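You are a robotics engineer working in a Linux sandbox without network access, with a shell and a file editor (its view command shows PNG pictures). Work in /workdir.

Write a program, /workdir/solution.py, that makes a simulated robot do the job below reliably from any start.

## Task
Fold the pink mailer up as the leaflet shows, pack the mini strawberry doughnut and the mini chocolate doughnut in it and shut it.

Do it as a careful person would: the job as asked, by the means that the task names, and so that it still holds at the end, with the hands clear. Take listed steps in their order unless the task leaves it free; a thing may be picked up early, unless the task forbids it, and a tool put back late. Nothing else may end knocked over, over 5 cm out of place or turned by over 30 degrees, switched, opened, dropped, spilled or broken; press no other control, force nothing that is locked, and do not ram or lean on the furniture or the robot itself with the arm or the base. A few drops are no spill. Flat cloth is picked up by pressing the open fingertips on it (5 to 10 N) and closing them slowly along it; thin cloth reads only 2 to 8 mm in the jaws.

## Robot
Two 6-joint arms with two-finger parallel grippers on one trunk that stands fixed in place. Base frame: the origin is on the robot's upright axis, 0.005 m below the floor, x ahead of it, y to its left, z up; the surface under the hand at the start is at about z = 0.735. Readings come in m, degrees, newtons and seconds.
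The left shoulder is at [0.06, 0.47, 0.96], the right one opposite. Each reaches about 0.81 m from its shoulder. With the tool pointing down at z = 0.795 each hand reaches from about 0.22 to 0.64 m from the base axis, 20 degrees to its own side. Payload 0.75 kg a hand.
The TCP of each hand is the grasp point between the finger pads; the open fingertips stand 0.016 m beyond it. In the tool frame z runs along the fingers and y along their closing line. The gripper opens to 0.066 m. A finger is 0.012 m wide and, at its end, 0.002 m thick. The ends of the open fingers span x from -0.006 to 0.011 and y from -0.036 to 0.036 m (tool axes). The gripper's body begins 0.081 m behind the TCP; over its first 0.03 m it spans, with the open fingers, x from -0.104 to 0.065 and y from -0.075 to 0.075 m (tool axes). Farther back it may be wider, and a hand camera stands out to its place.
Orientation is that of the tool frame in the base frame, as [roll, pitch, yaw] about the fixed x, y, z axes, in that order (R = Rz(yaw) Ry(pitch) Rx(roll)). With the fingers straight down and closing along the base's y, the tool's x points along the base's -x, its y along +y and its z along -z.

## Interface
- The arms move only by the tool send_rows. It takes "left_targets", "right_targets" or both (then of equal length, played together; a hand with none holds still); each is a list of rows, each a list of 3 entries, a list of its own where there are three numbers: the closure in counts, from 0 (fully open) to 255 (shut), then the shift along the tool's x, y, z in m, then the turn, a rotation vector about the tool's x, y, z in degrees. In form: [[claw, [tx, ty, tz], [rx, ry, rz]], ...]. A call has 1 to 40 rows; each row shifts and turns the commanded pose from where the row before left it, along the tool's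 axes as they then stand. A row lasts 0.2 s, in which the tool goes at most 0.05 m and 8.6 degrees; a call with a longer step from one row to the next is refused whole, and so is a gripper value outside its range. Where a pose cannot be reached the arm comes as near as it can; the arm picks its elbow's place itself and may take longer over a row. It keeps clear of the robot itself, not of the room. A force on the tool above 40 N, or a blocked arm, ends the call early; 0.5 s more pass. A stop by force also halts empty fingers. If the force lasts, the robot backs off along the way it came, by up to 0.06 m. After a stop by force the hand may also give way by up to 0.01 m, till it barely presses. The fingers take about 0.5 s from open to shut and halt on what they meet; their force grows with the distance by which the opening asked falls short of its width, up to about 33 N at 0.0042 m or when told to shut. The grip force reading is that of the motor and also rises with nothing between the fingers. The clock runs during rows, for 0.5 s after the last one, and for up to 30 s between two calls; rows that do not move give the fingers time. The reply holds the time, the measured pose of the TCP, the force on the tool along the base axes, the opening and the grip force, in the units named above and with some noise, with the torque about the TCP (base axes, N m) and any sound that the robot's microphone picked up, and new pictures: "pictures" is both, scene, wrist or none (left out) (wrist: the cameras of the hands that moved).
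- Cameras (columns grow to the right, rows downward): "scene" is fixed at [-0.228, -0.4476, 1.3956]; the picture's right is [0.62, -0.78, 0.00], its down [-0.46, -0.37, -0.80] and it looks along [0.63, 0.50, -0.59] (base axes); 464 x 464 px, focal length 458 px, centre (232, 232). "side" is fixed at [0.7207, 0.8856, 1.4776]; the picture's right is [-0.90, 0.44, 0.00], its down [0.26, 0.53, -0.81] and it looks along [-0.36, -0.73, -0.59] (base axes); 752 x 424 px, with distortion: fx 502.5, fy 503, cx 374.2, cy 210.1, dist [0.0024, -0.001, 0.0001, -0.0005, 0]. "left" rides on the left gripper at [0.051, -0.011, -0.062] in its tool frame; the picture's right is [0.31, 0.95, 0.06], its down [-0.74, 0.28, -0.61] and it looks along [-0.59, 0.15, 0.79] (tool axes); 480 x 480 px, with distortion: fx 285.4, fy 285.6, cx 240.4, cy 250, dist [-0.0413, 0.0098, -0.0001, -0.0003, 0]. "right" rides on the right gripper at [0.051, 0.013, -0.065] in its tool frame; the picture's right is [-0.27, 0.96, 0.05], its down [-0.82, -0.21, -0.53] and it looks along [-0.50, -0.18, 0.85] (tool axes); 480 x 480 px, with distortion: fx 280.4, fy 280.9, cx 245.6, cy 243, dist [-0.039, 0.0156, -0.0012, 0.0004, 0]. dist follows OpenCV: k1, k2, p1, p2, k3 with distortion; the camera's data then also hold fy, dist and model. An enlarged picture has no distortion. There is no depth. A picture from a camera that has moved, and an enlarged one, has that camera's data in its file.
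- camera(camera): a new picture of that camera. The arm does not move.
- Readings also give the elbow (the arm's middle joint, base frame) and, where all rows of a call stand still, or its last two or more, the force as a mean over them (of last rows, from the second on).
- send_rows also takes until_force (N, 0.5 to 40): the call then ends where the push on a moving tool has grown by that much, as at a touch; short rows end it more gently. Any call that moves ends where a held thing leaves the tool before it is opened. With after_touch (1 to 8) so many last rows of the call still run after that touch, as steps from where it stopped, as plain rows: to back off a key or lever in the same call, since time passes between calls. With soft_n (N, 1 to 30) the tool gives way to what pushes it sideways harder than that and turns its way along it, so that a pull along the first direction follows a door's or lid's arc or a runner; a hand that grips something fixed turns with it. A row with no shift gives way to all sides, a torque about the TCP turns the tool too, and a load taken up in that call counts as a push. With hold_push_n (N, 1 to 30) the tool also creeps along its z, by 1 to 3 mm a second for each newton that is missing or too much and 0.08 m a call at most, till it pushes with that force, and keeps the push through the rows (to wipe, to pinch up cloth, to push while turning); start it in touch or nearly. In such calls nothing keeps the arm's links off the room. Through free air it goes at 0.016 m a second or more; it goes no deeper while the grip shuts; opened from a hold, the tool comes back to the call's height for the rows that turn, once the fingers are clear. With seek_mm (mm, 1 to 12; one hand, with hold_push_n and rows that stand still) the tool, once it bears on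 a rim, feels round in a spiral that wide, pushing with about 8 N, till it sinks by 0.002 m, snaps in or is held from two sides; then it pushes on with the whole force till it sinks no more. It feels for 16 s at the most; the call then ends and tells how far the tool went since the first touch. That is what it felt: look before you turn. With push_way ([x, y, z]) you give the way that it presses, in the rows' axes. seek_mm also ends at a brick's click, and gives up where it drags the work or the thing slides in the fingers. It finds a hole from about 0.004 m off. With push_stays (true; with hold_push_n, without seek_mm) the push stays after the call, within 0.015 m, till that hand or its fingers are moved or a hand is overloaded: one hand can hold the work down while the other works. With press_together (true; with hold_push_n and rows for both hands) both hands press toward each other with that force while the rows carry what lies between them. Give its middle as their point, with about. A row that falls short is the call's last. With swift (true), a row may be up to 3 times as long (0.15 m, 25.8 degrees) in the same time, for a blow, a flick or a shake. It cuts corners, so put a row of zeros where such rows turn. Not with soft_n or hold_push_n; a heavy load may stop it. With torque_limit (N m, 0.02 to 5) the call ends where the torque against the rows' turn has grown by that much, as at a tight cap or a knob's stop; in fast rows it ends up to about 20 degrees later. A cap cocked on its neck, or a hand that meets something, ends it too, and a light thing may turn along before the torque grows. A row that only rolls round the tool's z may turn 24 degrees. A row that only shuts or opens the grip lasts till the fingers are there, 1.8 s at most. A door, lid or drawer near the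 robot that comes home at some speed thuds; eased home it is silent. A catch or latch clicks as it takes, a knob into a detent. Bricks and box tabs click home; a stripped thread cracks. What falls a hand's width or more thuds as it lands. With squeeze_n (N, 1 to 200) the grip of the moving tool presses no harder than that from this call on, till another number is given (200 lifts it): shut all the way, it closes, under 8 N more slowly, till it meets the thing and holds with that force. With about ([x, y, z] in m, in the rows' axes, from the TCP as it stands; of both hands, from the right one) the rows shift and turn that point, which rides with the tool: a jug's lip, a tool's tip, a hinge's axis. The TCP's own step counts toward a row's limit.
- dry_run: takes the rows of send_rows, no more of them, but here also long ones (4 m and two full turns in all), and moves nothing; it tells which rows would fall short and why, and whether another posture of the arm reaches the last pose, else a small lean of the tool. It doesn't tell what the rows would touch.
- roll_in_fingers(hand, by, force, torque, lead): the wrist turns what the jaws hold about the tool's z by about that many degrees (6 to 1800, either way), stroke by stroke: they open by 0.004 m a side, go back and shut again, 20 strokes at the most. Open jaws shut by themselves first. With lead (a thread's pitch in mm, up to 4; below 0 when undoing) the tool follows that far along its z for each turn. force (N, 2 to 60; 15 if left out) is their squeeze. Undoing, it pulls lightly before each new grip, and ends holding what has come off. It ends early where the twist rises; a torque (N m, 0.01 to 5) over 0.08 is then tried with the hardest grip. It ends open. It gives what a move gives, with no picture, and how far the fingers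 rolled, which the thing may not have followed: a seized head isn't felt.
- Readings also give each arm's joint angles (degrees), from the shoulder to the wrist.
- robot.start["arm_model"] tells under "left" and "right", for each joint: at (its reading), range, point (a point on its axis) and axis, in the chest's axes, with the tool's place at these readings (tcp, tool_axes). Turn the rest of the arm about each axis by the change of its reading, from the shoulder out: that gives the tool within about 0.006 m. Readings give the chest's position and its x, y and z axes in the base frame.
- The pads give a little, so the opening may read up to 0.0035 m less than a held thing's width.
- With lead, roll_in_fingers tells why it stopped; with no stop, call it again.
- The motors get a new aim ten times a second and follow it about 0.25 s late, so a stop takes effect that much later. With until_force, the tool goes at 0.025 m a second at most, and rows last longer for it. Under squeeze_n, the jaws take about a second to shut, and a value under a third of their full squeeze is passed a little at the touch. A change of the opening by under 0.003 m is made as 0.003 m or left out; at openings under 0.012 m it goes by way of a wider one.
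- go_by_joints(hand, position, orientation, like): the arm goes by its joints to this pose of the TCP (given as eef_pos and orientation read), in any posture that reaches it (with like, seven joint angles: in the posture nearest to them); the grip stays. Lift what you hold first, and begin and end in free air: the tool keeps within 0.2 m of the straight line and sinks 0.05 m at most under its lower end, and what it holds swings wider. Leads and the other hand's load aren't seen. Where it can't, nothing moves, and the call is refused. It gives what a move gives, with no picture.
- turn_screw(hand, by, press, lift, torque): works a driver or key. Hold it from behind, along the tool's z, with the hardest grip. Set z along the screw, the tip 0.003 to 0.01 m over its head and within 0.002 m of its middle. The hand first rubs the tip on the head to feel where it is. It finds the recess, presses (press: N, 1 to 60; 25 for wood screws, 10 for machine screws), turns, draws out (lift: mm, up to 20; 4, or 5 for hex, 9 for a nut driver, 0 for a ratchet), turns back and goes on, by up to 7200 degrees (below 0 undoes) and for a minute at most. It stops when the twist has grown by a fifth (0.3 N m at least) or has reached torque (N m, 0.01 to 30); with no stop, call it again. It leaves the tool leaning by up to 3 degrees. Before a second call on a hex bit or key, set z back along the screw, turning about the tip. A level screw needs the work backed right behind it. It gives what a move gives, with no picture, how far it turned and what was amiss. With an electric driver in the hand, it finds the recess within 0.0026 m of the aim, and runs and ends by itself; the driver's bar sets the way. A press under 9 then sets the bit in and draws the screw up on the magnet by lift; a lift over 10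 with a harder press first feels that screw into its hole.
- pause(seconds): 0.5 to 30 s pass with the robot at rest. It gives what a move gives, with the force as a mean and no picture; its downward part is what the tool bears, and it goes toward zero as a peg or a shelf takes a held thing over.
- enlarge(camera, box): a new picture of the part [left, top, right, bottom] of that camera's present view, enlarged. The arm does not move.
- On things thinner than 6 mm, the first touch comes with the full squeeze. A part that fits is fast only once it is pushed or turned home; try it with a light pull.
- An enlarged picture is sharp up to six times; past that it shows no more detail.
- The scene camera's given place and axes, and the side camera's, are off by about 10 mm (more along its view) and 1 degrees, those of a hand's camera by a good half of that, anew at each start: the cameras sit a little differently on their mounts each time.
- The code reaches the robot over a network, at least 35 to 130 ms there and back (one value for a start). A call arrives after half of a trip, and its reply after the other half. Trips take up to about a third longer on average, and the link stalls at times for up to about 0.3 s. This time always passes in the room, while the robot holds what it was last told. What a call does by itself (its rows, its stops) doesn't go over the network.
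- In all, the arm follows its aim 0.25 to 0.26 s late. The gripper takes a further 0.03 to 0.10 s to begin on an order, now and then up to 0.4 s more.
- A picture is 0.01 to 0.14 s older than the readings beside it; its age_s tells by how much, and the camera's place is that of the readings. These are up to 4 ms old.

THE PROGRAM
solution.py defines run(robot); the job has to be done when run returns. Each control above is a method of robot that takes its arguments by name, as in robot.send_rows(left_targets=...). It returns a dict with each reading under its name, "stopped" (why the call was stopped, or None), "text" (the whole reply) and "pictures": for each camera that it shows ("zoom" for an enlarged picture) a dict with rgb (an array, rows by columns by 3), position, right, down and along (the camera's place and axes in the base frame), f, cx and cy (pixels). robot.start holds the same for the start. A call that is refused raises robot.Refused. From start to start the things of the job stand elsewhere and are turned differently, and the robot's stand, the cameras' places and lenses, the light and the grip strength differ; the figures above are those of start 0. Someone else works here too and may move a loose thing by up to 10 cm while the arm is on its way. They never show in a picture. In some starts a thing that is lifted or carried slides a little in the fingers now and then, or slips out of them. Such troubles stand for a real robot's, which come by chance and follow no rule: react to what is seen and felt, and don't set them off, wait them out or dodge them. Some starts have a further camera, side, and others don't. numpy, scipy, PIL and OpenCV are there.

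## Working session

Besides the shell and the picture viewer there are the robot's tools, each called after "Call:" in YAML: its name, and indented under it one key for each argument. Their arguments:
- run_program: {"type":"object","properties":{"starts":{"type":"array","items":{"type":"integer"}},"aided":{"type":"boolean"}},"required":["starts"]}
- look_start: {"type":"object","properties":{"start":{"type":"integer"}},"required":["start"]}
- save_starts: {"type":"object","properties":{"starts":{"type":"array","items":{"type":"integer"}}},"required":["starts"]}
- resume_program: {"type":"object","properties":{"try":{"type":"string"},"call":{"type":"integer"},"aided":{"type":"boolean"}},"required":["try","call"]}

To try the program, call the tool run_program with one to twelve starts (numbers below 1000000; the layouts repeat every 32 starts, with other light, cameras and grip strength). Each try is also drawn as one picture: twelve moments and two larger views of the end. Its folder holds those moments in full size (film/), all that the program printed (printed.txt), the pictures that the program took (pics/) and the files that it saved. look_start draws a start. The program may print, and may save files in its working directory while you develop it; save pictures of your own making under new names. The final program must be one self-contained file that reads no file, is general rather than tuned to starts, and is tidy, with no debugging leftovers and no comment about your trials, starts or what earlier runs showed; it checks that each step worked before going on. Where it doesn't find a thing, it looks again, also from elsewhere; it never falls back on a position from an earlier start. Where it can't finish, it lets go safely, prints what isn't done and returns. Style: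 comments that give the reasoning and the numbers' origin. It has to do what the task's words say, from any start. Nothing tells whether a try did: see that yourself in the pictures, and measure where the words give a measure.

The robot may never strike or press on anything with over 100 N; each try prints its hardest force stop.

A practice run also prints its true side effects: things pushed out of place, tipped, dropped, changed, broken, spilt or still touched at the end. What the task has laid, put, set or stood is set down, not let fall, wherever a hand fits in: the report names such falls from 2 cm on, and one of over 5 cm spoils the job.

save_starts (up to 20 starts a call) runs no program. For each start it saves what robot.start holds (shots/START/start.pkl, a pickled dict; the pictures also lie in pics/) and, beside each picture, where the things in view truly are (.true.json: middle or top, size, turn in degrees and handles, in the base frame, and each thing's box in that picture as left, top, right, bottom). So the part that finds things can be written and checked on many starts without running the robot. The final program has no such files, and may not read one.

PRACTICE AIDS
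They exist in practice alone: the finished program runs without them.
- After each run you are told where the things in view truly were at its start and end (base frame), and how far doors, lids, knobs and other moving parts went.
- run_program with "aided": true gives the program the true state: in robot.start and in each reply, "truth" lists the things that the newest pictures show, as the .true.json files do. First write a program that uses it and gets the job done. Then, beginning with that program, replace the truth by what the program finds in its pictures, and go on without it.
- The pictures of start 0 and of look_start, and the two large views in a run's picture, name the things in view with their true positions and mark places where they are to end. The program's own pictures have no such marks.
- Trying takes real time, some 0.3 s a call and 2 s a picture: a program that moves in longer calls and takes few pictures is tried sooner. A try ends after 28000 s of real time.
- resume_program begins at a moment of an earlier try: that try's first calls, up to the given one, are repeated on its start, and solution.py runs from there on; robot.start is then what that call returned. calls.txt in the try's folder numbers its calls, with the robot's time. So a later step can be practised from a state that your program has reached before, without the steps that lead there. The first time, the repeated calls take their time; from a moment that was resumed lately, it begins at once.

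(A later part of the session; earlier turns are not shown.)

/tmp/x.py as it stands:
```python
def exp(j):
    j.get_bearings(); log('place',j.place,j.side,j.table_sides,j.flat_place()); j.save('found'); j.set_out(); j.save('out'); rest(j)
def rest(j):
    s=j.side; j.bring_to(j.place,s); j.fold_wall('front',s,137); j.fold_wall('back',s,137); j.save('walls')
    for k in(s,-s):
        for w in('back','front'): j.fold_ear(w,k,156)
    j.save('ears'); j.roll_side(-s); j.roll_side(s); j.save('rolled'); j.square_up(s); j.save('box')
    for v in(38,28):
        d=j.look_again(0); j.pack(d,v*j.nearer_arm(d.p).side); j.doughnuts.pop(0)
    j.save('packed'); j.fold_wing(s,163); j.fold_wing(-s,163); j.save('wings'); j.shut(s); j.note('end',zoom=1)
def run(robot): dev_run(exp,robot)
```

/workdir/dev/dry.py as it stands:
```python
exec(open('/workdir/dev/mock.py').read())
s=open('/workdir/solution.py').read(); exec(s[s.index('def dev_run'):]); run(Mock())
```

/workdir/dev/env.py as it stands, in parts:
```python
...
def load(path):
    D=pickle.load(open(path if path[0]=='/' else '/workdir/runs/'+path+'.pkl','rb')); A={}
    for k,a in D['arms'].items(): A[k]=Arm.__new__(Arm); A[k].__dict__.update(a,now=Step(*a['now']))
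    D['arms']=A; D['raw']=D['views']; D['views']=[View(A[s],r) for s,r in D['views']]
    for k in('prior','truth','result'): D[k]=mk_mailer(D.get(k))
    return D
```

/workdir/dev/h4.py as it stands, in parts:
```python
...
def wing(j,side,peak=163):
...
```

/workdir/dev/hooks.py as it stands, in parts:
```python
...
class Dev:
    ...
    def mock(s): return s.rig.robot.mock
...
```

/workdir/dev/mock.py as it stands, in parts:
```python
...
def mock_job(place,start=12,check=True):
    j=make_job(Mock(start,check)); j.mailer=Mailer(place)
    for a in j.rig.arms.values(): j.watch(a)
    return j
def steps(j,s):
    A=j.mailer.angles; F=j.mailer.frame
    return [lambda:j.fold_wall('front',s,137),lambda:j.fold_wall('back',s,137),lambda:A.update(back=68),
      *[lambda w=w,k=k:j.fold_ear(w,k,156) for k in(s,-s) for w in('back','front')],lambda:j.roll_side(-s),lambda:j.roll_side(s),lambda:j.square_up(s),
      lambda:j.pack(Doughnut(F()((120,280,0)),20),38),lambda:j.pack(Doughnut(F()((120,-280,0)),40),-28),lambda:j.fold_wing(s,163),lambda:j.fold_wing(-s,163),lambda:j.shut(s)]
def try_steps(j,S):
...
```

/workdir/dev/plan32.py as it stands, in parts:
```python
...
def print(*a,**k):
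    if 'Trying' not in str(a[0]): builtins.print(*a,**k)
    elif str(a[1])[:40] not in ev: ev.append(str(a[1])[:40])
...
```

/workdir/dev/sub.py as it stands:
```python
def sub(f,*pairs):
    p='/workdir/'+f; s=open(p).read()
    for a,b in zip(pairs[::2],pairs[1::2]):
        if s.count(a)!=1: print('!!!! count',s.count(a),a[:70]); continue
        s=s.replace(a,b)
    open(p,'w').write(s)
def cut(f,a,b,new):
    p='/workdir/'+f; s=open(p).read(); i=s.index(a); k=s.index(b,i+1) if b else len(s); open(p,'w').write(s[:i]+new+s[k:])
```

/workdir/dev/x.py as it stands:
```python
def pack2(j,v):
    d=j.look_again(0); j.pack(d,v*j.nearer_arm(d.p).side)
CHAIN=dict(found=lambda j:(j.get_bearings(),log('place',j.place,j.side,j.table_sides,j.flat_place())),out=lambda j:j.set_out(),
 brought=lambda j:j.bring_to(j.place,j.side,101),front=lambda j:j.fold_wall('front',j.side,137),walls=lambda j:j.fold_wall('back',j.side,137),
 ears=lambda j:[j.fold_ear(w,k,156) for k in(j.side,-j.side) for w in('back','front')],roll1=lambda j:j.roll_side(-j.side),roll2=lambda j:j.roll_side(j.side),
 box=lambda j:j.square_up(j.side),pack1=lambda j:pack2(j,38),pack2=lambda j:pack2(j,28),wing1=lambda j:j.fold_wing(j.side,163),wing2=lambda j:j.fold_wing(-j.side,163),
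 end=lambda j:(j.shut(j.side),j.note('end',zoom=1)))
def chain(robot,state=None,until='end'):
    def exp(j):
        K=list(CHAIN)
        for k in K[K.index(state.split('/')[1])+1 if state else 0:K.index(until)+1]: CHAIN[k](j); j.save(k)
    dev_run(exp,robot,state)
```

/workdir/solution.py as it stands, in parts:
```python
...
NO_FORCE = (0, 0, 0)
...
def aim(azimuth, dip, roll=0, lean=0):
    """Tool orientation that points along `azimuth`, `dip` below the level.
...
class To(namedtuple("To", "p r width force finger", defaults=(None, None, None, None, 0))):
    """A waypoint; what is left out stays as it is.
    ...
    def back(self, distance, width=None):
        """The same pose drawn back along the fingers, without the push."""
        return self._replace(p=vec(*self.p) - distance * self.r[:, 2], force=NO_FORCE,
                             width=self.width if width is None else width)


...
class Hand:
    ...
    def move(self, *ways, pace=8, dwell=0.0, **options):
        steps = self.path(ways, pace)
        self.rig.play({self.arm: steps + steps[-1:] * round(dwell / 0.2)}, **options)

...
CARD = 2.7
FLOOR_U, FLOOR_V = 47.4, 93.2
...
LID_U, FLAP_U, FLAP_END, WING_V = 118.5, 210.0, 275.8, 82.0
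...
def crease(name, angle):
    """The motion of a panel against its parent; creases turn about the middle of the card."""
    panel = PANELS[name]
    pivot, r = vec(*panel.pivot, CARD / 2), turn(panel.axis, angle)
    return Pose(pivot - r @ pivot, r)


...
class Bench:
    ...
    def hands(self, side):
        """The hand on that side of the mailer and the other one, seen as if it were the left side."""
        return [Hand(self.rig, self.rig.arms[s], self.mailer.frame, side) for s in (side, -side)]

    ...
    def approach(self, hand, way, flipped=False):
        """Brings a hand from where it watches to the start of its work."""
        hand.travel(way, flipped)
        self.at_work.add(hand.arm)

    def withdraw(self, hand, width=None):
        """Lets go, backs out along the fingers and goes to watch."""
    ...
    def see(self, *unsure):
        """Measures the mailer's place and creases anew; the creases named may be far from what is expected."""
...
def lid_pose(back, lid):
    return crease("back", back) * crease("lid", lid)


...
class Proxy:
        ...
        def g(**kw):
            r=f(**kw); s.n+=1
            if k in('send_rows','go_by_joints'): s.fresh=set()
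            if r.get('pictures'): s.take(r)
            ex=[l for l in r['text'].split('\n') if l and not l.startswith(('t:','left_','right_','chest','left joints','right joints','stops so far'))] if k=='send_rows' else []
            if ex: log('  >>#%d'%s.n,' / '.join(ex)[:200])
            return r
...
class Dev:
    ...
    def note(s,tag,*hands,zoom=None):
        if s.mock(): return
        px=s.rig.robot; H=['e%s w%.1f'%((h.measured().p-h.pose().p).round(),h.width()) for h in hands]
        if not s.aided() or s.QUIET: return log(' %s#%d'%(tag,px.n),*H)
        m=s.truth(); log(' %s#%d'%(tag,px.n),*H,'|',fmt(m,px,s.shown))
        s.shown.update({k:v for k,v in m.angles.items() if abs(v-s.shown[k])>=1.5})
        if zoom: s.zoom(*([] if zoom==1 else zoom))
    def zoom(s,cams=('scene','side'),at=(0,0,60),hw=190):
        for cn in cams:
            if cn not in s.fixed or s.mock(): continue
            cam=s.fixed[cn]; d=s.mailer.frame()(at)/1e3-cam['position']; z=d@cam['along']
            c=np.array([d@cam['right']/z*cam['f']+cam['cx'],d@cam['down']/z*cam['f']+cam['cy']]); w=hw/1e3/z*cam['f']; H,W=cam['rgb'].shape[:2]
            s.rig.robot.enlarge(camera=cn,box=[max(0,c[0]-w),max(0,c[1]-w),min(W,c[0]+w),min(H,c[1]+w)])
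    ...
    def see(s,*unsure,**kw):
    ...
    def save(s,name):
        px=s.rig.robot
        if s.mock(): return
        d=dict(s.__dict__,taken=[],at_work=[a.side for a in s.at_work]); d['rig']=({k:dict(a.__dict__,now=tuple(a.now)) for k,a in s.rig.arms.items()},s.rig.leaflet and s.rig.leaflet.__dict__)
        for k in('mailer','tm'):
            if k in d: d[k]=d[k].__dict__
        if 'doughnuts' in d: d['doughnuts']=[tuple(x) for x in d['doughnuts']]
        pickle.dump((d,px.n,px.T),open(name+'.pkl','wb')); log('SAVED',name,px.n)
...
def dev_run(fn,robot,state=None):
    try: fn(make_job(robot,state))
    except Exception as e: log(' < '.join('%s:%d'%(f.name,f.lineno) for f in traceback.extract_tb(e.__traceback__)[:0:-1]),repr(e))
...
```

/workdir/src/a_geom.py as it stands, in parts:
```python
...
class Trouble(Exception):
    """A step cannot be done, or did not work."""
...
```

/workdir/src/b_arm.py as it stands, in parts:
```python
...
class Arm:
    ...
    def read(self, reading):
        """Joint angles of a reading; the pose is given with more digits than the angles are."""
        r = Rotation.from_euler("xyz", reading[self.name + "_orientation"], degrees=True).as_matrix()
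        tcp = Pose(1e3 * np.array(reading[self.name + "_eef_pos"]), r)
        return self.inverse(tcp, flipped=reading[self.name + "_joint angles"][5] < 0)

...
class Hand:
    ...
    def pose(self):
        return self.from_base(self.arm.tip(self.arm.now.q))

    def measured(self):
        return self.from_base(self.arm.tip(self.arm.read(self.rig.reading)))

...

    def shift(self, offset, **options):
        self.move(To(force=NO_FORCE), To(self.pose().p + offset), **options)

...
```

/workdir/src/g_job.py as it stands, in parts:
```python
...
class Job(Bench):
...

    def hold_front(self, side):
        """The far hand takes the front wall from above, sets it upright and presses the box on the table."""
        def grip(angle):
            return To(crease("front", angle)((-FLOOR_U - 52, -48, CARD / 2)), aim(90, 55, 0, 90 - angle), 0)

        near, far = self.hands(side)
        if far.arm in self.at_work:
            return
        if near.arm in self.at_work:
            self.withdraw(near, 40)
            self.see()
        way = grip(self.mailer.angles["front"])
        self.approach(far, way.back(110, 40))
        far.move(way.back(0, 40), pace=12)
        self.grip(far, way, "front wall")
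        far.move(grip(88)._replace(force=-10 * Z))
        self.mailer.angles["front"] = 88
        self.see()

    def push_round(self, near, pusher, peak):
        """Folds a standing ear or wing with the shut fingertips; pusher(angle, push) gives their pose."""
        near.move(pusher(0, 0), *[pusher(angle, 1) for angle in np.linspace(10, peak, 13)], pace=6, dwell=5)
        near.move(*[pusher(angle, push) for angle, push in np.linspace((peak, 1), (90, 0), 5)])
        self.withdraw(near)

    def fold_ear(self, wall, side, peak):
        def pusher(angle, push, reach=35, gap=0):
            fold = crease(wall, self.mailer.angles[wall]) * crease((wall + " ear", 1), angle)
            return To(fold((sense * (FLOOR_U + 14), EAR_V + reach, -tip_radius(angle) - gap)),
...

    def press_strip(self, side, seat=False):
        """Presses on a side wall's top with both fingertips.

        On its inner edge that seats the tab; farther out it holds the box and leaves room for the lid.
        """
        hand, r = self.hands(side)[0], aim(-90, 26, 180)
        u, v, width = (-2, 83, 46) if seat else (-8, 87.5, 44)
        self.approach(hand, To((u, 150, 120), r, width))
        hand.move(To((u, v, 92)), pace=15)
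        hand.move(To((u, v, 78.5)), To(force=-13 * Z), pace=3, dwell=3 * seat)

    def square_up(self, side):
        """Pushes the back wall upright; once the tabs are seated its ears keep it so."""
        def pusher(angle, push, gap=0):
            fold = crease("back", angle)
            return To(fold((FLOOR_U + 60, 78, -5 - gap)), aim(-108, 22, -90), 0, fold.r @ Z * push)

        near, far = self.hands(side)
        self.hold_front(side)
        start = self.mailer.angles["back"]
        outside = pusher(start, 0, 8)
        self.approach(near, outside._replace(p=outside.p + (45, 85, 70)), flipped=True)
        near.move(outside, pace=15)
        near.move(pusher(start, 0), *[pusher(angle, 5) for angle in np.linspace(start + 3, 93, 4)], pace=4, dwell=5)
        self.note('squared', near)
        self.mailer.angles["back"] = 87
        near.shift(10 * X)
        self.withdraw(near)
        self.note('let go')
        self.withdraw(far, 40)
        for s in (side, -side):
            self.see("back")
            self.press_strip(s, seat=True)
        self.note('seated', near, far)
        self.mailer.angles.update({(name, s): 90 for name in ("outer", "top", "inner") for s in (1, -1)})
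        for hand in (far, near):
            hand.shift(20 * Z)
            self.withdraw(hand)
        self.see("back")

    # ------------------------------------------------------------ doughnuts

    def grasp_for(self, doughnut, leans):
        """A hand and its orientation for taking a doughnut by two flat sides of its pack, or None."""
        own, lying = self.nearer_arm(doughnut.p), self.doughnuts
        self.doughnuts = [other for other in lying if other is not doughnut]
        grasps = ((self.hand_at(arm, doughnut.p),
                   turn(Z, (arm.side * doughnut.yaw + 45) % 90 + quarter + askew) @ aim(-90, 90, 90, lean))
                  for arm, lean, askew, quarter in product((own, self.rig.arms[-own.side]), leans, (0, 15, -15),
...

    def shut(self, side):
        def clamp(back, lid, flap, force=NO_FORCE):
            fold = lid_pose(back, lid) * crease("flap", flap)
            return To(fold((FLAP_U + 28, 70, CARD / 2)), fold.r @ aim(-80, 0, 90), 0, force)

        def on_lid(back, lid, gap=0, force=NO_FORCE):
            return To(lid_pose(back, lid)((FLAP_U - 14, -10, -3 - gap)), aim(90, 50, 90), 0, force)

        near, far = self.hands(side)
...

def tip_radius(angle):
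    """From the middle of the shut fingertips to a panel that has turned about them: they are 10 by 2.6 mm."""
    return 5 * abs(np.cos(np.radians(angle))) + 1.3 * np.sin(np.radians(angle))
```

Call:
resume_program:
  try: "058_start25"
  call: 717
  aided: true

```text
start 25: the program ran to its end; ended at 1292 s after 47 calls; force stops 0; side effects: gift flap is still touched; gift left dust is still touched; gift left roll is still touched; gift right dust is still touched; picture: runs/061_start25/film.png
truly, at the start (base frame, m): pink mailer middle [0.289, -0.044, 0.735], turned -125.0 degrees; mini strawberry doughnut middle [0.447, -0.284, 0.748], turned -93.0 degrees; pink mailer inside top [0.293, -0.047, 0.737], turned -125.0 degrees; mini chocolate doughnut middle [0.452, 0.17, 0.748], turned -166.0 degrees; pink mailer right lid wing middle [0.361, -0.226, 0.735], turned to 0.0 degrees (shut 90.0, open 0.0); pink mailer right back ear middle [0.292, -0.182, 0.735], turned to 0.0 degrees (shut 90.0, open 0.0); pink mailer lid middle [0.424, -0.139, 0.735], turned to -0.0 degrees (shut 90.0, open 0.0); pink mailer back wall middle [0.357, -0.092, 0.735], turned to -0.0 degrees (shut 90.0, open 0.0); pink mailer tuck flap middle [0.487, -0.184, 0.735], turned to -0.0 degrees (shut 90.0, open 0.0); pink mailer right outer wall middle [0.215, -0.15, 0.735], turned to -0.0 degrees (shut 90.0, open 0.0); pink mailer left front ear middle [0.287, 0.093, 0.735], turned to -0.0 degrees (shut 90.0, open 0.0); pink mailer right wall top middle [0.193, -0.182, 0.735], turned to -0.0 degrees (shut 90.0, open 0.0); pink mailer front wall middle [0.222, 0.003, 0.735], turned to 0.0 degrees (shut 90.0, open 0.0); pink mailer left outer wall middle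 [0.364, 0.061, 0.735], turned to -0.0 degrees (shut 90.0, open 0.0); pink mailer left lid wing middle [0.485, -0.05, 0.735], turned to 0.0 degrees (shut 90.0, open 0.0); pink mailer right inner wall middle [0.171, -0.213, 0.735], turned to -0.0 degrees (shut 90.0, open 0.0)
truly, at the end (base frame, m): pink mailer middle [0.361, -0.016, 0.735], turned -83.0 degrees; mini strawberry doughnut middle [0.363, -0.044, 0.751], turned -83.0 degrees; pink mailer inside top [0.365, -0.016, 0.737], turned -83.0 degrees; mini chocolate doughnut middle [0.358, 0.033, 0.751], turned -164.0 degrees; pink mailer left wall top middle [0.35, 0.073, 0.806], turned to 95.3 degrees (shut 90.0, open 0.0); pink mailer left lid wing middle [0.352, 0.05, 0.82], turned to 127.1 degrees (shut 90.0, open 0.0); pink mailer right lid wing middle [0.366, -0.095, 0.816], turned to 98.3 degrees (shut 90.0, open 0.0); pink mailer left outer wall middle [0.35, 0.077, 0.771], turned to 89.6 degrees (shut 90.0, open 0.0); pink mailer left inner wall middle [0.35, 0.07, 0.771], turned to 84.1 degrees (shut 90.0, open 0.0); pink mailer right wall top middle [0.371, -0.106, 0.806], turned to 94.7 degrees (shut 90.0, open 0.0); pink mailer right front ear middle [0.344, -0.109, 0.77], turned to 89.4 degrees (shut 90.0, open 0.0); pink mailer right inner wall middle [0.371, -0.102, 0.771], turned to 84.7 degrees (shut 90.0, open 0.0); pink mailer right outer wall middle [0.372, -0.109, 0.771], turned to 89.6 degrees (shut 90.0, open 0.0); pink mailer tuck flap middle [0.324, -0.021, 0.836], turned to 105.3 degrees (shut 90.0, open 0.0); pink mailer lid middle [0.372, -0.015, 0.836], turned to 48.8 degrees (shut 90.0, open 0.0); pink mailer right back ear middle [0.397, -0.103, 0.769], turned to 89.4 degrees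 (shut 90.0, open 0.0)
truly, parts that move: pink mailer right lid wing turns from 90 (shut) to 0 (open) degrees: 0 at the start, 0 to 99.8 on the way, 98.3 at the end; pink mailer right back ear turns from 90 (shut) to 0 (open) degrees: 0 at the start, 0 to 89.4 on the way, 89.4 at the end; pink mailer lid turns from 90 (shut) to 0 (open) degrees: -0 at the start, -1 to 49.2 on the way, 48.8 at the end; pink mailer back wall turns from 90 (shut) to 0 (open) degrees: -0 at the start, -0 to 89.6 on the way, 89.6 at the end; pink mailer tuck flap turns from 90 (shut) to 0 (open) degrees: -0 at the start, -0 to 106.4 on the way, 105.3 at the end; pink mailer right outer wall turns from 90 (shut) to 0 (open) degrees: -0 at the start, -0 to 89.6 on the way, 89.6 at the end; pink mailer left front ear turns from 90 (shut) to 0 (open) degrees: -0 at the start, -0 to 89.4 on the way, 89.4 at the end; pink mailer right wall top turns from 90 (shut) to 0 (open) degrees: -0 at the start, -0 to 94.8 on the way, 94.7 at the end
```

```bash
cd /workdir; dev/last 6 300
```

```text
/workdir/runs/061_start25
exp#724 0.62 (354.1 -21.0 1.5) Lt=95 Li=84 ERR 
 (89.40046374508613, -0.07697009155732402, 100)#731 e[-2 -2 0] w1.9 e[-5 -1 -2] w60.2 | (355.8 -19.9 2.6) lid=5 flap=95
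 (91, 35, 100)#734 e[1 -1 -1] w1.9 e[-5 -1 -2] w59.8 | (354.9 -20.0 2.4) lid=38 flap=96 Lw=104
 (91, 35, 112)#737 e[-2 -1 -2] w1.9 e[-5 -1 -2] w59.8 | (355.8 -19.8 2.9) lid=40 flap=104 Lw=106
 (91, 35, 118)#740 e[-4 -2 -4] w2.2 e[-5 -1 -2] w59.8 | (357.2 -18.9 3.8) lid=43 Lw=112
 (91, 35, 124)#743 e[-6 -2 -6] w2.9 e[-5 -0 -2] w59.8 | (358.1 -18.4 4.2) lid=45 flap=106 Lw=116
 (91, 35, 110)#746 e[0 -2 -1] w1.9 e[-5 -1 -2] w59.8 | (356.3 -19.2 3.4) lid=40 flap=104 Lw=110
 (85, 41, 110)#749 e[-3 -2 -2] w1.9 e[-5 -1 -2] w59.8 | (358.4 -18.5 4.6) Lw=112
 (79, 47, 110)#752 e[-5 -2 -1] w1.9 e[-5 -0 -2] w59.8 | (360.7 -17.7 5.5) lid=42
 (73, 53, 110)#755 e[-6 -2 1] w1.9 e[-4 -0 -2] w59.8 | (363.1 -16.9 6.6) 
 (79, 53, 110)#758 e[-2 -2 -0] w2.2 e[-4 -0 -2] w59.8 | (362.4 -17.0 6.6) lid=46 Lw=120
 (80, 62, 110)#761 e[4 -2 7] w3.2 e[-4 0 -2] w59.8 | (362.4 -17.1 6.6) lid=49 flap=106 Lw=126
 (84, 68, 106)#764 e[13 -2 21] w5.1 e[-4 -0 -2] w59.8 | (362.0 -17.1 6.6) Lw=127
```

```bash
cd /workdir
dev/mk <<'E'
def exp(j):
    def clamp(back, lid, flap, force=NO_FORCE):
        fold = lid_pose(back, lid) * crease("flap", flap)
        return To(fold((FLAP_U + 26, 70, CARD / 2)), fold.r @ aim(-80, 0, 90), 0, force)
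    def grip(angle,force=NO_FORCE):
        return To(crease("front", angle)((-FLOOR_U - 52, -30, CARD / 2)), aim(90, 55, 0, 90 - angle), 0,force)
    near=j.hands(j.side)[0]; far,op=j.hands(-j.side); A=j.mailer.angles
    j.approach(far, To((-4, 150, 120), aim(-90,24,180), 50)); far.move(To((-4, 90, 92)), pace=15); far.move(To((-4, 90, 78.5)), To(force=-15 * Z), pace=3)
    j.see(); way=grip(A['front']); j.approach(op,way.back(110,30)); op.move(way.back(0,30),pace=12); j.grip(op,way,'front'); op.move(To(force=-10*Z))
    for a in(85,80,76): op.move(grip(a,-10*Z),pace=3,dwell=.6); j.note(str(a),op,far)
    j.withdraw(op,25); j.see('front')
    b,l,f=[A[k] for k in('back','lid','flap')]; g=clamp(b,l,f)
    j.approach(near,g.back(120,40)); near.move(g.back(0,40),pace=12); j.grip(near,g,'flap')
    P=[(b,l,f),(b,l,100),(b,40,109),(b,55,109),(b,65,106)]
    for a,c in zip(P,P[1:]):
        near.move(*[clamp(*p) for p in np.linspace(a,c,2+int(abs(np.subtract(a,c)).max()/10))[1:]],pace=5,dwell=.6); j.note(str(np.round(c)),near,far)
    near.move(To(),dwell=4); j.zoom(); A.update(lid=60,flap=100); j.withdraw(near,14); j.see('lid','flap'); j.zoom(); j.save('in')
def run(robot): dev_run(exp,robot,'058_start25/wing2')
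E
python3 dev/dry.py
```

```text
!! exp:12 right card 1 Rw/rail
!! grip:57 right card 1 Rw/rail
!! exp:12 right card 1 Rw/rail
!! exp:13 right card 0 Rw/rail
!! exp:13 right card 3 Rw/rail
!! exp:13 right singular 9 
!! exp:14 right singular 9 
!! exp:14 right singular 9 
```

```bash
cd /workdir && sed -i 's/(-FLOOR_U - 52, -30, CARD \/ 2)), aim(90, 55, 0/(-FLOOR_U - 58, -44, CARD \/ 2)), aim(90, 44, 0/' solution.py; python3 dev/dry.py
```

```text
(no output)
```

Call:
resume_program:
  try: "058_start25"
  call: 717
  aided: true

```text
start 25: the program ran to its end; ended at 1326 s after 64 calls; force stops 0; side effects: none; picture: runs/062_start25/film.png
truly, at the start (base frame, m): pink mailer middle [0.289, -0.044, 0.735], turned -125.0 degrees; mini strawberry doughnut middle [0.447, -0.284, 0.748], turned -93.0 degrees; pink mailer inside top [0.293, -0.047, 0.737], turned -125.0 degrees; mini chocolate doughnut middle [0.452, 0.17, 0.748], turned -166.0 degrees; pink mailer right lid wing middle [0.361, -0.226, 0.735], turned to 0.0 degrees (shut 90.0, open 0.0); pink mailer right back ear middle [0.292, -0.182, 0.735], turned to 0.0 degrees (shut 90.0, open 0.0); pink mailer lid middle [0.424, -0.139, 0.735], turned to -0.0 degrees (shut 90.0, open 0.0); pink mailer back wall middle [0.357, -0.092, 0.735], turned to -0.0 degrees (shut 90.0, open 0.0); pink mailer tuck flap middle [0.487, -0.184, 0.735], turned to -0.0 degrees (shut 90.0, open 0.0); pink mailer right outer wall middle [0.215, -0.15, 0.735], turned to -0.0 degrees (shut 90.0, open 0.0); pink mailer left front ear middle [0.287, 0.093, 0.735], turned to -0.0 degrees (shut 90.0, open 0.0); pink mailer right wall top middle [0.193, -0.182, 0.735], turned to -0.0 degrees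 (shut 90.0, open 0.0); pink mailer front wall middle [0.222, 0.003, 0.735], turned to 0.0 degrees (shut 90.0, open 0.0); pink mailer left outer wall middle [0.364, 0.061, 0.735], turned to -0.0 degrees (shut 90.0, open 0.0); pink mailer left lid wing middle [0.485, -0.05, 0.735], turned to 0.0 degrees (shut 90.0, open 0.0); pink mailer right inner wall middle [0.171, -0.213, 0.735], turned to -0.0 degrees (shut 90.0, open 0.0)
truly, at the end (base frame, m): pink mailer middle [0.452, -0.026, 0.783], turned -86.0 degrees; mini strawberry doughnut middle [0.438, -0.056, 0.762], turned -86.0 degrees; pink mailer inside top [0.451, -0.026, 0.787], turned -86.0 degrees; mini chocolate doughnut middle [0.433, 0.018, 0.762], turned -175.0 degrees; pink mailer left lid wing middle [0.344, 0.045, 0.79], turned to 98.2 degrees (shut 90.0, open 0.0); pink mailer left wall top middle [0.375, 0.059, 0.783], turned to 93.7 degrees (shut 90.0, open 0.0); pink mailer left outer wall middle [0.41, 0.065, 0.783], turned to 89.6 degrees (shut 90.0, open 0.0); pink mailer left back ear middle [0.413, 0.061, 0.809], turned to 89.4 degrees (shut 90.0, open 0.0); pink mailer lid middle [0.339, -0.034, 0.813], turned to 21.7 degrees (shut 90.0, open 0.0); pink mailer tuck flap middle [0.287, -0.038, 0.766], turned to 49.7 degrees (shut 90.0, open 0.0); pink mailer back wall middle [0.417, -0.029, 0.83], turned to 90.4 degrees (shut 90.0, open 0.0); pink mailer front wall middle [0.417, -0.029, 0.735], turned to 89.7 degrees (shut 90.0, open 0.0); pink mailer right lid wing middle [0.355, -0.111, 0.79], turned to 98.5 degrees (shut 90.0, open 0.0); pink mailer right back ear middle [0.425, -0.118, 0.809], turned to 89.4 degrees (shut 90.0, open 0.0); pink mailer right wall top middle [0.388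, -0.121, 0.783], turned to 94.5 degrees (shut 90.0, open 0.0); pink mailer right inner wall middle [0.422, -0.115, 0.783], turned to 84.9 degrees (shut 90.0, open 0.0)
truly, parts that move: pink mailer right lid wing turns from 90 (shut) to 0 (open) degrees: 0 at the start, 0 to 109.1 on the way, 98.5 at the end; pink mailer right back ear turns from 90 (shut) to 0 (open) degrees: 0 at the start, 0 to 89.4 on the way, 89.4 at the end; pink mailer lid turns from 90 (shut) to 0 (open) degrees: -0 at the start, -0.5 to 43.9 on the way, 21.7 at the end; pink mailer back wall turns from 90 (shut) to 0 (open) degrees: -0 at the start, -0 to 90.4 on the way, 90.4 at the end; pink mailer tuck flap turns from 90 (shut) to 0 (open) degrees: -0 at the start, -0 to 89.7 on the way, 49.7 at the end; pink mailer right outer wall turns from 90 (shut) to 0 (open) degrees: -0 at the start, -0 to 89.6 on the way, 89.6 at the end; pink mailer left front ear turns from 90 (shut) to 0 (open) degrees: -0 at the start, -0 to 90.5 on the way, 89.6 at the end; pink mailer right wall top turns from 90 (shut) to 0 (open) degrees: -0 at the start, -0 to 94.8 on the way, 94.5 at the end
```

```bash
cd /workdir; dev/last 4 400
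```

```text
/workdir/runs/062_start25
exp#724 0.63 (354.1 -21.0 1.5) Lt=93 Li=87 ERR 
 85#732 e[0 -2 -0] w2.6 e[-3 -0 -3] w49.9 | (353.0 -23.7 1.5) front=86 Li=85
 80#735 e[3 -2 1] w2.6 e[-3 -0 -3] w49.9 | (352.5 -24.1 1.1) front=84
 76#738 e[-1 -3 -0] w2.6 e[-7 5 -21] w49.9 | (343.8 -25.4 1.2) tilt12 front=89
exp#746 0.73 (349.4 -25.7 -0.5) ERR [0.3 -2.2 0]
 [90 -1 100]#753 e[0 0 0] w1.9 e[-7 5 -21] w49.9 | (382.5 -25.7 -0.2) tilt4 lid=16 flap=79
 [90 40 109]#756 e[-0 0 -1] w1.9 e[-7 5 -21] w49.9 | (373.3 -25.0 0.2) tilt14 lid=44 flap=90
 [90 55 109]#759 e[-1 1 -2] w1.9 e[-7 5 -21] w49.9 | (403.9 -27.1 -0.7) tilt69 lid=21 flap=72
 [90 65 106]#762 e[-1 1 -2] w1.9 e[-7 5 -21] w49.9 | (400.1 -27.6 -0.9) tilt75 
exp#779 0.28 (404.8 -30.3 1.2) tilt90 flap=50 ERR [-55.1 2.5 -1.7] lid+38 flap+50
 RESCUED
SAVED in 781
```

```bash
cd /workdir
cat > /tmp/e.py <<'E'
exec(open('/workdir/dev/sub.py').read())
cut('src/g_job.py','    def hold_front(','    def push_round','''    def hold_front(self, side):
        """The far hand takes the front wall from above, sets it upright and presses the box on the table."""
        near, far = self.hands(side)
        if far.arm in self.at_work:
            return
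        if near.arm in self.at_work:
            self.withdraw(near, 40)
            self.see()
        self.take_front(far)
        self.set_front(far, 88)
        self.see()

    def take_front(self, far):
        way = self.front_grip(self.mailer.angles["front"])
        self.approach(far, way.back(110, 36))
        far.move(way.back(0, 36), pace=12)
        self.grip(far, way, "front wall")

    def set_front(self, far, angle):
        far.move(self.front_grip(angle)._replace(force=-10 * Z), pace=3)
        self.mailer.angles["front"] = angle

    def front_grip(self, angle):
        """Once the lid's wings are folded, the hand has to lie lower to pass beside them."""
        height, v, dip = (58, -44, 44) if self.mailer.angles["wing", 1] > 45 else (52, -48, 55)
        return To(crease("front", angle)((-FLOOR_U - height, v, CARD / 2)), aim(90, dip, 0, 90 - angle), 0)

''')
cut('src/g_job.py','    def press_strip(','    # ------------------------------------------------------------ doughnuts','''    def press_strip(self, side, seat=False):
        """Presses on a side wall's top with both fingertips.

        On its inner edge that seats the tab; farther out it holds the box and leaves room for the wing.
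        """
        hand, r = self.hands(side)[0], aim(-90, 25, 180)
        u, v, width = (-2, 83, 46) if seat else (-14, 87, 38)
        self.approach(hand, To((u, 150, 120), r, width))
        hand.move(To((u, v, 94)), pace=15)
        hand.move(To((u, v, 78.5)), To(force=-14 * Z), pace=3, dwell=3 * seat)
        hand.check_place()
        return hand

    def square_up(self, side, peak):
        """Pushes the back wall upright, where the friction of its ears keeps it."""
        def pusher(angle, push, gap=0):
            fold = crease("back", angle)
            return To(fold((FLOOR_U + 60, 78, -5 - gap)), aim(-110, 22, -90), 0, fold.r @ Z * push)

        near, far = self.hands(side)
        self.hold_front(side)
        start = self.mailer.angles["back"]
        outside = pusher(start, 0, 8)
        self.approach(near, outside._replace(p=outside.p + (45, 85, 70)), flipped=True)
        near.move(outside, pace=15)
        near.move(pusher(start, 0), *[pusher(angle, 3.5) for angle in np.linspace(start + 3, peak, 4)], pace=4, dwell=3)
        self.note('squared', near)
        self.mailer.angles["back"] = 88
        near.shift(10 * X)
        self.withdraw(near)
        self.withdraw(far, 40)
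        self.see("back")

    def seat_tabs(self, side):
        """Presses both side walls' tops level. The front wall is left 6 degrees ajar, for the tuck flap to pass."""
        near, far = self.hands(side)
        self.press_strip(side, seat=True)
        self.see()
        self.ease_front(far)
        self.press_strip(-side, seat=True)
        self.note('seated', near, far)
        self.mailer.angles.update({(name, s): 90 for name in ("outer", "top", "inner") for s in (1, -1)})
        for hand in (far, near):
            hand.shift(20 * Z)
            self.withdraw(hand)
        self.see()

    def ease_front(self, far):
        """The ears slide in the side walls down to 84 degrees, where their corners meet the walls' tops."""
        self.take_front(far)
        self.set_front(far, 82.5)
        self.note('eased', far)
        self.withdraw(far, 30)
        self.mailer.angles["front"] = 85
        self.see()

''')
cut('src/g_job.py','    def shut(','def tip_radius','''    def tuck_flap(self, side):
        """Leads the lid down by its flap, folded as far as the crease goes, until the flap is 20 mm into the box.

        From there on the flap's own spring against the front wall keeps the lid from opening.
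        """
        def clamp(lid, flap):
            fold = lid_pose(angles["back"], lid) * crease("flap", flap)
            return To(fold((FLAP_U + 26, 70, CARD / 2)), fold.r @ aim(-80, 0, 90), 0)

        near, angles = self.hands(side)[0], self.mailer.angles
        holder = self.press_strip(-side)
        self.see()
        stages = [(angles["lid"], angles["flap"]), (8, 100), (40, 109), (54, 109), (65, 106)]
        grip = clamp(*stages[0])
        self.approach(near, grip.back(120, 40))
        near.move(grip.back(0, 40), pace=12)
        self.grip(near, grip, "tuck flap")
        for start, end in zip(stages, stages[1:]):
            angles.update(lid=end[0], flap=end[1])
            near.move(*[clamp(*stage) for stage in np.linspace(start, end, 8)[1:]])
            self.note('tuck', near, holder)
            near.check_place()
            holder.check_place()
        near.move(To(), dwell=4)
        self.withdraw(near, 14)
        self.note('released', holder, zoom=1)
        holder.shift((0, 10, 20))
        self.withdraw(holder)
        self.see("lid", "flap")

    def press_shut(self, side):
        """One hand presses the lid down and keeps it there while the other pushes the front wall upright."""
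        def on_lid(lid, gap=0, push=0):
            return To(lid_pose(angles["back"], lid)((FLAP_U - 22, -25, -3 - gap)), aim(90, 50, 90), 0, -push * Z)

        def on_front(gap, push=0):
            return To((-FLOOR_U - 6 - gap, 22, 52), aim(-72, 35, 90), 0, push * X)

        near, far = self.hands(side)
        angles = self.mailer.angles
        self.approach(far, on_lid(angles["lid"], 40))
        far.move(on_lid(angles["lid"], 4))
        far.move(*[on_lid(lid, 0, 2) for lid in np.linspace(angles["lid"], 90, 4)], on_lid(90, 0, 8), pace=4)
        angles.update(lid=90, flap=90)
        self.note('down', far)
        self.see()
        self.approach(near, on_front(25).back(60), flipped=True)
        near.move(on_front(15), pace=15)
        near.move(on_front(8), on_front(0, 4), pace=2, dwell=5)
        self.note('pressed', far, near)
        angles.update(front=90, back=90)
        for hand, away in ((near, -15 * X), (far, 30 * Z)):
            hand.shift(away)
            self.withdraw(hand)
        self.see("lid", "flap")


''')
sub('src/b_arm.py','''    def shift(self, offset''','''    def check_place(self):
        """The hand is normally within 6 mm of its aim; more means that it is blocked or has slipped off."""
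        if np.linalg.norm(self.measured().p - self.pose().p) > 10:
            raise Trouble(f"the {self.arm.name} hand is blocked or has slipped off")

    def shift(self, offset''')
sub('dev/x.py',"box=lambda j:j.square_up(j.side),","square=lambda j:j.square_up(j.side,90),box=lambda j:j.seat_tabs(j.side),","end=lambda j:(j.shut(j.side)","tuck=lambda j:j.tuck_flap(j.side),end=lambda j:(j.press_shut(j.side)")
sub('dev/mock.py','j.square_up(s)','(j.square_up(s,90),j.seat_tabs(s))','j.shut(s)','(j.tuck_flap(s),j.press_shut(s))')
E
python3 /tmp/e.py; dev/go "'057_start25/roll2'"; cat > /tmp/b.py <<'E'
exec(open('/workdir/dev/mock.py').read())
for pl in((354,0,735,0),(345,60,725,3),(365,-60,725,-3)):
    j=mock_job(pl); A=j.mailer.angles; A.update(back=65,front=88); A.update({(n,s):90 for n in('outer','top','inner','front ear','back ear') for s in(1,-1)})
    print(try_steps(j,steps(j,1)[9:]))
E
python3 /tmp/b.py | uniq -c | cut -c1-250
```

```text
      1 !! square_up:283 left card 2 Lw/rail
      1 ['press_strip:268<seat_tabs:294 the left hand is blocked or has slipped off', 'press_strip:268<tuck_flap:412 the right hand is blocked or has slipped off']
      1 !! square_up:283 left card 2 Lw/rail
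      1 ['press_strip:268<seat_tabs:294 the left hand is blocked or has slipped off', 'press_strip:268<tuck_flap:412 the right hand is blocked or has slipped off']
      1 !! square_up:283 left card 2 Lw/rail
      1 ['press_strip:268<seat_tabs:294 the left hand is blocked or has slipped off', 'press_strip:268<tuck_flap:412 the right hand is blocked or has slipped off']
```

```bash
cd /workdir && echo "Hand.measured=Hand.pose; Hand.width=lambda s:max(s.arm.now.width,50 if sys._getframe(1).f_code.co_name!='travel' else 0)" >> dev/mock.py;  python3 /tmp/b.py | uniq -c | cut -c1-250
```

```text
      1 !! square_up:283 left card 2 Lw/rail
      1 ['press_shut:449 the left hand has no room at [286.  22. 787.]']
      1 !! square_up:283 left card 2 Lw/rail
      1 !! press_shut:448 left platform 2 rail
      1 ['press_shut:449 the left hand has no room at [270.  87. 784.]']
      1 !! square_up:283 left card 2 Lw/rail
      1 ['press_shut:449 the left hand has no room at [293. -25. 784.]']
```

```bash
cd /workdir && sed -i 's/aim(-72, 35, 90), 0, push \* X/aim(-74, 45, -90), 0, push * X/; s/self.approach(near, on_front(25).back(60), flipped=True)/self.approach(near, on_front(18).back(60))/; s/near.move(on_front(15), pace=15)/near.move(on_front(14), pace=15)/' src/g_job.py; python3 /tmp/b.py | uniq -c | cut -c1-250; dev/go "'057_start25/roll2'"
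```

```text
      1 !! square_up:283 left card 2 Lw/rail
      1 []
      1 !! square_up:283 left card 2 Lw/rail
      1 !! press_shut:449 left platform 14 cam
      1 []
      1 !! square_up:283 left card 2 Lw/rail
      1 []
```

Call:
resume_program:
  try: "057_start25"
  call: 537
  aided: true

```text
start 25: the program ran to its end; ended at 1382 s after 277 calls; force stops 0; side effects: none; picture: runs/063_start25/film.png
truly, at the start (base frame, m): pink mailer middle [0.289, -0.044, 0.735], turned -125.0 degrees; mini strawberry doughnut middle [0.447, -0.284, 0.748], turned -93.0 degrees; pink mailer inside top [0.293, -0.047, 0.737], turned -125.0 degrees; mini chocolate doughnut middle [0.452, 0.17, 0.748], turned -166.0 degrees; pink mailer right lid wing middle [0.361, -0.226, 0.735], turned to 0.0 degrees (shut 90.0, open 0.0); pink mailer right back ear middle [0.292, -0.182, 0.735], turned to 0.0 degrees (shut 90.0, open 0.0); pink mailer lid middle [0.424, -0.139, 0.735], turned to -0.0 degrees (shut 90.0, open 0.0); pink mailer back wall middle [0.357, -0.092, 0.735], turned to -0.0 degrees (shut 90.0, open 0.0); pink mailer tuck flap middle [0.487, -0.184, 0.735], turned to -0.0 degrees (shut 90.0, open 0.0); pink mailer right outer wall middle [0.215, -0.15, 0.735], turned to -0.0 degrees (shut 90.0, open 0.0); pink mailer left front ear middle [0.287, 0.093, 0.735], turned to -0.0 degrees (shut 90.0, open 0.0); pink mailer right wall top middle [0.193, -0.182, 0.735], turned to -0.0 degrees (shut 90.0, open 0.0); pink mailer front wall middle [0.222, 0.003, 0.735], turned to 0.0 degrees (shut 90.0, open 0.0); pink mailer left outer wall middle [0.364, 0.061, 0.735], turned to -0.0 degrees (shut 90.0, open 0.0); pink mailer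 left lid wing middle [0.485, -0.05, 0.735], turned to 0.0 degrees (shut 90.0, open 0.0); pink mailer right inner wall middle [0.171, -0.213, 0.735], turned to -0.0 degrees (shut 90.0, open 0.0)
truly, at the end (base frame, m): pink mailer middle [0.307, -0.008, 0.735], turned -61.0 degrees; mini strawberry doughnut middle [0.32, -0.034, 0.751], turned -60.0 degrees; pink mailer inside top [0.311, -0.006, 0.737], turned -61.0 degrees; pink mailer left wall top middle [0.264, 0.071, 0.806], turned to 94.7 degrees (shut 90.0, open 0.0); pink mailer right lid wing middle [0.341, -0.079, 0.812], turned to 97.8 degrees (shut 90.0, open 0.0); pink mailer right wall top middle [0.351, -0.087, 0.806], turned to 94.7 degrees (shut 90.0, open 0.0); pink mailer left lid wing middle [0.265, 0.059, 0.812], turned to 97.1 degrees (shut 90.0, open 0.0); pink mailer tuck flap middle [0.257, -0.036, 0.85], turned to 55.5 degrees (shut 90.0, open 0.0); pink mailer right front ear middle [0.328, -0.1, 0.769], turned to 89.4 degrees (shut 90.0, open 0.0); pink mailer left outer wall middle [0.262, 0.074, 0.771], turned to 89.6 degrees (shut 90.0, open 0.0); pink mailer right outer wall middle [0.352, -0.09, 0.771], turned to 89.6 degrees (shut 90.0, open 0.0); pink mailer right inner wall middle [0.349, -0.084, 0.771], turned to 84.7 degrees (shut 90.0, open 0.0); pink mailer lid middle [0.315, -0.004, 0.833], turned to 52.7 degrees (shut 90.0, open 0.0); pink mailer front wall middle [0.266, -0.031, 0.771], turned to 90.9 degrees (shut 90.0, open 0.0); pink mailer back wall middle [0.348, 0.014, 0.771], turned to 91.1 degrees (shut 90.0, open 0.0); leaflet middle [0.671, -0.076, 0.866], turned -88.0 degrees
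truly, parts that move: pink mailer right lid wing turns from 90 (shut) to 0 (open) degrees: 0 at the start, -0.7 to 166.7 on the way, 97.8 at the end; pink mailer right back ear turns from 90 (shut) to 0 (open) degrees: 0 at the start, 0 to 89.9 on the way, 89.4 at the end; pink mailer lid turns from 90 (shut) to 0 (open) degrees: -0 at the start, -0.7 to 85.5 on the way, 52.7 at the end; pink mailer back wall turns from 90 (shut) to 0 (open) degrees: -0 at the start, -0 to 91.1 on the way, 91.1 at the end; pink mailer tuck flap turns from 90 (shut) to 0 (open) degrees: -0 at the start, -0 to 102.9 on the way, 55.5 at the end; pink mailer right outer wall turns from 90 (shut) to 0 (open) degrees: -0 at the start, -0 to 89.7 on the way, 89.6 at the end; pink mailer left front ear turns from 90 (shut) to 0 (open) degrees: -0 at the start, -0 to 89.4 on the way, 89.4 at the end; pink mailer right wall top turns from 90 (shut) to 0 (open) degrees: -0 at the start, -0 to 95.2 on the way, 94.7 at the end
```

```bash
cd /workdir; dev/last 4 400
```

```text
/workdir/runs/063_start25
 squared#545 e[-7 -3 -5] w0.0 | (358.6 -19.4 -2.2) tilt4 front=91 back=89
square_up#562 0.71 (359.4 -19.0 -1.9) ERR Lo-7 Ro-7
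SAVED square 562
seat_tabs#569 0.71 (360.0 -18.2 -1.1) tilt1 Rt=95 Ri=84 ERR [-0.1 -4.5 0.2] Rt-15
 RESCUED
 eased#576 e[1 -0 -1] w2.6 | (358.9 -17.7 -0.9) front=85
ease_front#584 0.74 (358.4 -17.6 -0.7) front=89 ERR [-0.3 -1.3 -0.2] Ro-8
 seated#590 e[-2 -1 -2] w45.4 e[0 1 -2] w46.1 | (360.0 -18.7 -2.1) Lt=91 Li=89
seat_tabs#606 0.73 (360.4 -18.8 -1.9) ERR 
SAVED box 606
nut [502 171] [502 171 267]
 picked#618 e[0 -0 -0] w53.8 | (360.3 -18.9 -2.0) 
 in#625 e[-0 -1 0] w53.8 | (360.3 -18.8 -1.9) 
pack#637 0.77 (359.6 -19.0 -2.1) ERR 
SAVED pack1 637
nut [506 -297] [505 -297 0]
 picked#649 e[-1 -1 -2] w50.6 | (359.7 -19.0 -2.1) 
 in#656 e[-1 -1 -0] w50.6 | (358.4 -19.2 -2.5) 
pack#668 0.75 (355.8 -19.3 -2.2) ERR flap+4 Lo-8
SAVED pack2 668
fold_wing#677 0.56 (356.3 -19.2 -2.3) tilt1 ERR flap+5 Lo-7
fold_wing#699 0.74 (356.1 -18.9 -2.5) Rw=98 ERR 
SAVED wing1 699
fold_wing#708 0.65 (357.2 -19.1 -2.4) tilt1 ERR 
fold_wing#730 0.73 (355.7 -19.5 -1.6) Lw=98 ERR 
SAVED wing2 730
tuck_flap#737 0.61 (356.0 -19.5 -1.6) Lt=95 Li=84 ERR [0.9 -3.8 -0.4]
 RESCUED
 tuck#744 e[-1 -1 0] w1.9 e[-3 -1 -1] w37.8 | (356.6 -18.8 -1.1) lid=11 flap=97
 tuck#747 e[-1 -0 -3] w1.9 e[-3 -1 -2] w37.8 | (357.2 -18.4 -0.3) lid=44 flap=103
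 tuck#750 e[0 -0 0] w2.2 e[-4 -2 -2] w37.8 | (355.6 -18.4 -0.5) tilt1 Lw=101
 tuck#753 e[-1 -0 4] w3.5 e[-4 -2 -2] w37.8 | (354.4 -18.3 -0.8) flap=97 Lw=110
 released#761 e[-4 -1 -3] w37.4 | (359.9 -16.6 0.7) front=91 back=91 lid=36 flap=60 Lw=100
tuck_flap#773 0.74 (359.7 -15.7 -0.3) Lw=98 ERR 
SAVED tuck 773
 down#779 e[-0 1 -0] w0.0 | (309.8 -7.4 25.7) lid=85
press_shut#788 0.47 (309.8 -7.4 25.7) flap=57 ERR [49.4 -8.6 -25.8] lid+5 flap+33
 RESCUED
 pressed#794 e[6 -0 -1] w0.0 e[-2 -5 4] w0.0 | (316.8 -5.0 29.2) flap=67
press_shut#810 0.84 (309.3 -8.4 28.3) lid=53 flap=56 ERR [-0.1 -1.3 -0.2]
 end#812 | (309.3 -8.4 28.3) 
SAVED end 814
```

```bash
cd /workdir && cat > /tmp/c.py <<'E'
import pickle,glob
for f in sorted(glob.glob('/workdir/runs/057*/see_0[45]*.pkl'))[3:]+sorted(glob.glob('/workdir/runs/063*/see_*.pkl')):
    D=pickle.load(open(f,'rb')); A=D['truth']['angles']; print(f[14:17],f[-8:-4],D['tag'][:9],*['%.1f%s'%(A[k],'' if k in D['fresh'] else '?') for k in('front','back',('top',1),('top',-1),('outer',1),('inner',1),('front ear',1),('back ear',1))])
E
python3 /tmp/c.py; grep -n "front\|back" runs/04[578]*/log.txt runs/051*/log.txt | cut -c1-170 | tail -22
```

```text
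057 0445 fold_ear 86.6 64.1 -0.0? 0.9 0.4 -0.1? -0.8 89.9
057 0463 fold_ear 86.6 64.2 -0.0? 0.9 0.4 -0.1? 97.9 89.9
057 0492 roll_side 87.8 64.6 80.8 0.9 89.6 98.5 89.4 90.1?
057 0501 hold_fron 87.8? 64.6? 80.8 0.8 89.6 98.5 89.4 89.8
057 0509 hold_fron 88.2 64.5 80.8 0.8? 89.6 98.5 89.4 89.8
057 0537 roll_side 88.8 64.5 80.9 81.1 89.6 98.5 89.4 89.8
057 0564 square_up 90.2? 90.6? 80.9 81.1 89.7 98.5 89.4? 89.4?
057 0588 square_up 90.2? 90.6? 81.0 94.9 89.7 98.4 90.0 89.4?
063 0562 square_up 90.7? 89.4? 80.9 81.1 89.7 98.5 89.4? 89.4?
063 0569 seat_tabs 90.2 89.5 80.9 95.2 89.7? 98.5 89.4? 89.4?
063 0584 ease_fron 89.2 89.5 80.9 95.2 89.7? 98.4 89.4? 89.4?
063 0606 seat_tabs 89.2? 89.5? 91.0 94.9 89.6 88.4 89.4 89.4?
063 0637 pack 89.4? 89.5? 91.0 94.9 89.6 88.4 89.4 89.4?
063 0668 pack 89.4? 89.5? 91.0 94.9 89.6 88.4 89.4 89.4?
063 0677 fold_wing 89.4 89.5 91.0 94.9 89.6 88.4 89.4 89.4
063 0699 fold_wing 89.4? 89.5? 91.0 94.8 89.6 88.5 89.4 89.4?
063 0708 fold_wing 89.4 89.5 91.0 94.8 89.6? 88.5? 89.4? 89.4?
063 0730 fold_wing 89.4? 89.5? 91.0 94.8 89.6 88.5 89.4 89.4?
063 0737 tuck_flap 89.5 89.6 94.9 94.8 89.6 84.5 89.4 89.4?
063 0773 tuck_flap 90.7 90.9? 94.9 94.8 89.6 84.5 89.4 89.4?
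063 0788 press_shu 90.7 91.1 94.7 94.8 89.6 84.7 89.4? 89.4?
063 0810 press_shu 90.9 91.1 94.7 94.7 89.6 84.7 89.4? 89.4?
runs/047_start12/log.txt:3:tilt#212 [-3. 89. 12.] e[-3. -1. -1.] w9.8 | (385.9 -7.7 -0.7) front=89 Lt=78 Li=102
runs/048_start12/log.txt:5:ear#278 [21. 92. 27.] e[ 0. -1. -1.] w0.0 | (381.6 -3.9 -2.1) tilt3 front=90 Rbe=94
runs/048_start12/log.txt:6:over#281 [36. 61. 22.] e[ 2.  1. -0.] w0.0 | (383.2 -2.9 -1.8) tilt1 front=88 Rbe=159
runs/051_start12/log.txt:3:folded#460 [ 83.  69. 160.] e[ 0. -0.  1.] w2.0 | (381.1 5.4 -4.3) back=67 lid=5 flap=94
runs/051_start12/log.txt:4:lid#463 [ 19.  69. 141.] e[-0.  0.  1.] w2.0 | (381.7 5.4 -4.6) back=69 lid=44
runs/051_start12/log.txt:6:in#469 [-38.  71.  86.] e[-0.  2. -2.] w2.5 | (372.4 9.5 -0.8) tilt3 back=74 lid=83 Lw=103 Lt=93 Li=86 Rbe=91
runs/051_start12/log.txt:12:down#491 [-23.  -8.  90.] e[ 5.  2. 14.] w0.0 | (363.3 8.4 -5.6) back=76 lid=92 flap=84 Lt=90 Li=89 Rt=90 Ri=89
runs/051_start12/log.txt:13:strip#497 [ -1. -89.  78.] e[-1.  0. -1.] w54.9 | (367.3 7.1 -4.9) back=90 flap=88 Lt=86 Li=94 Rt=82 Ri=97
```

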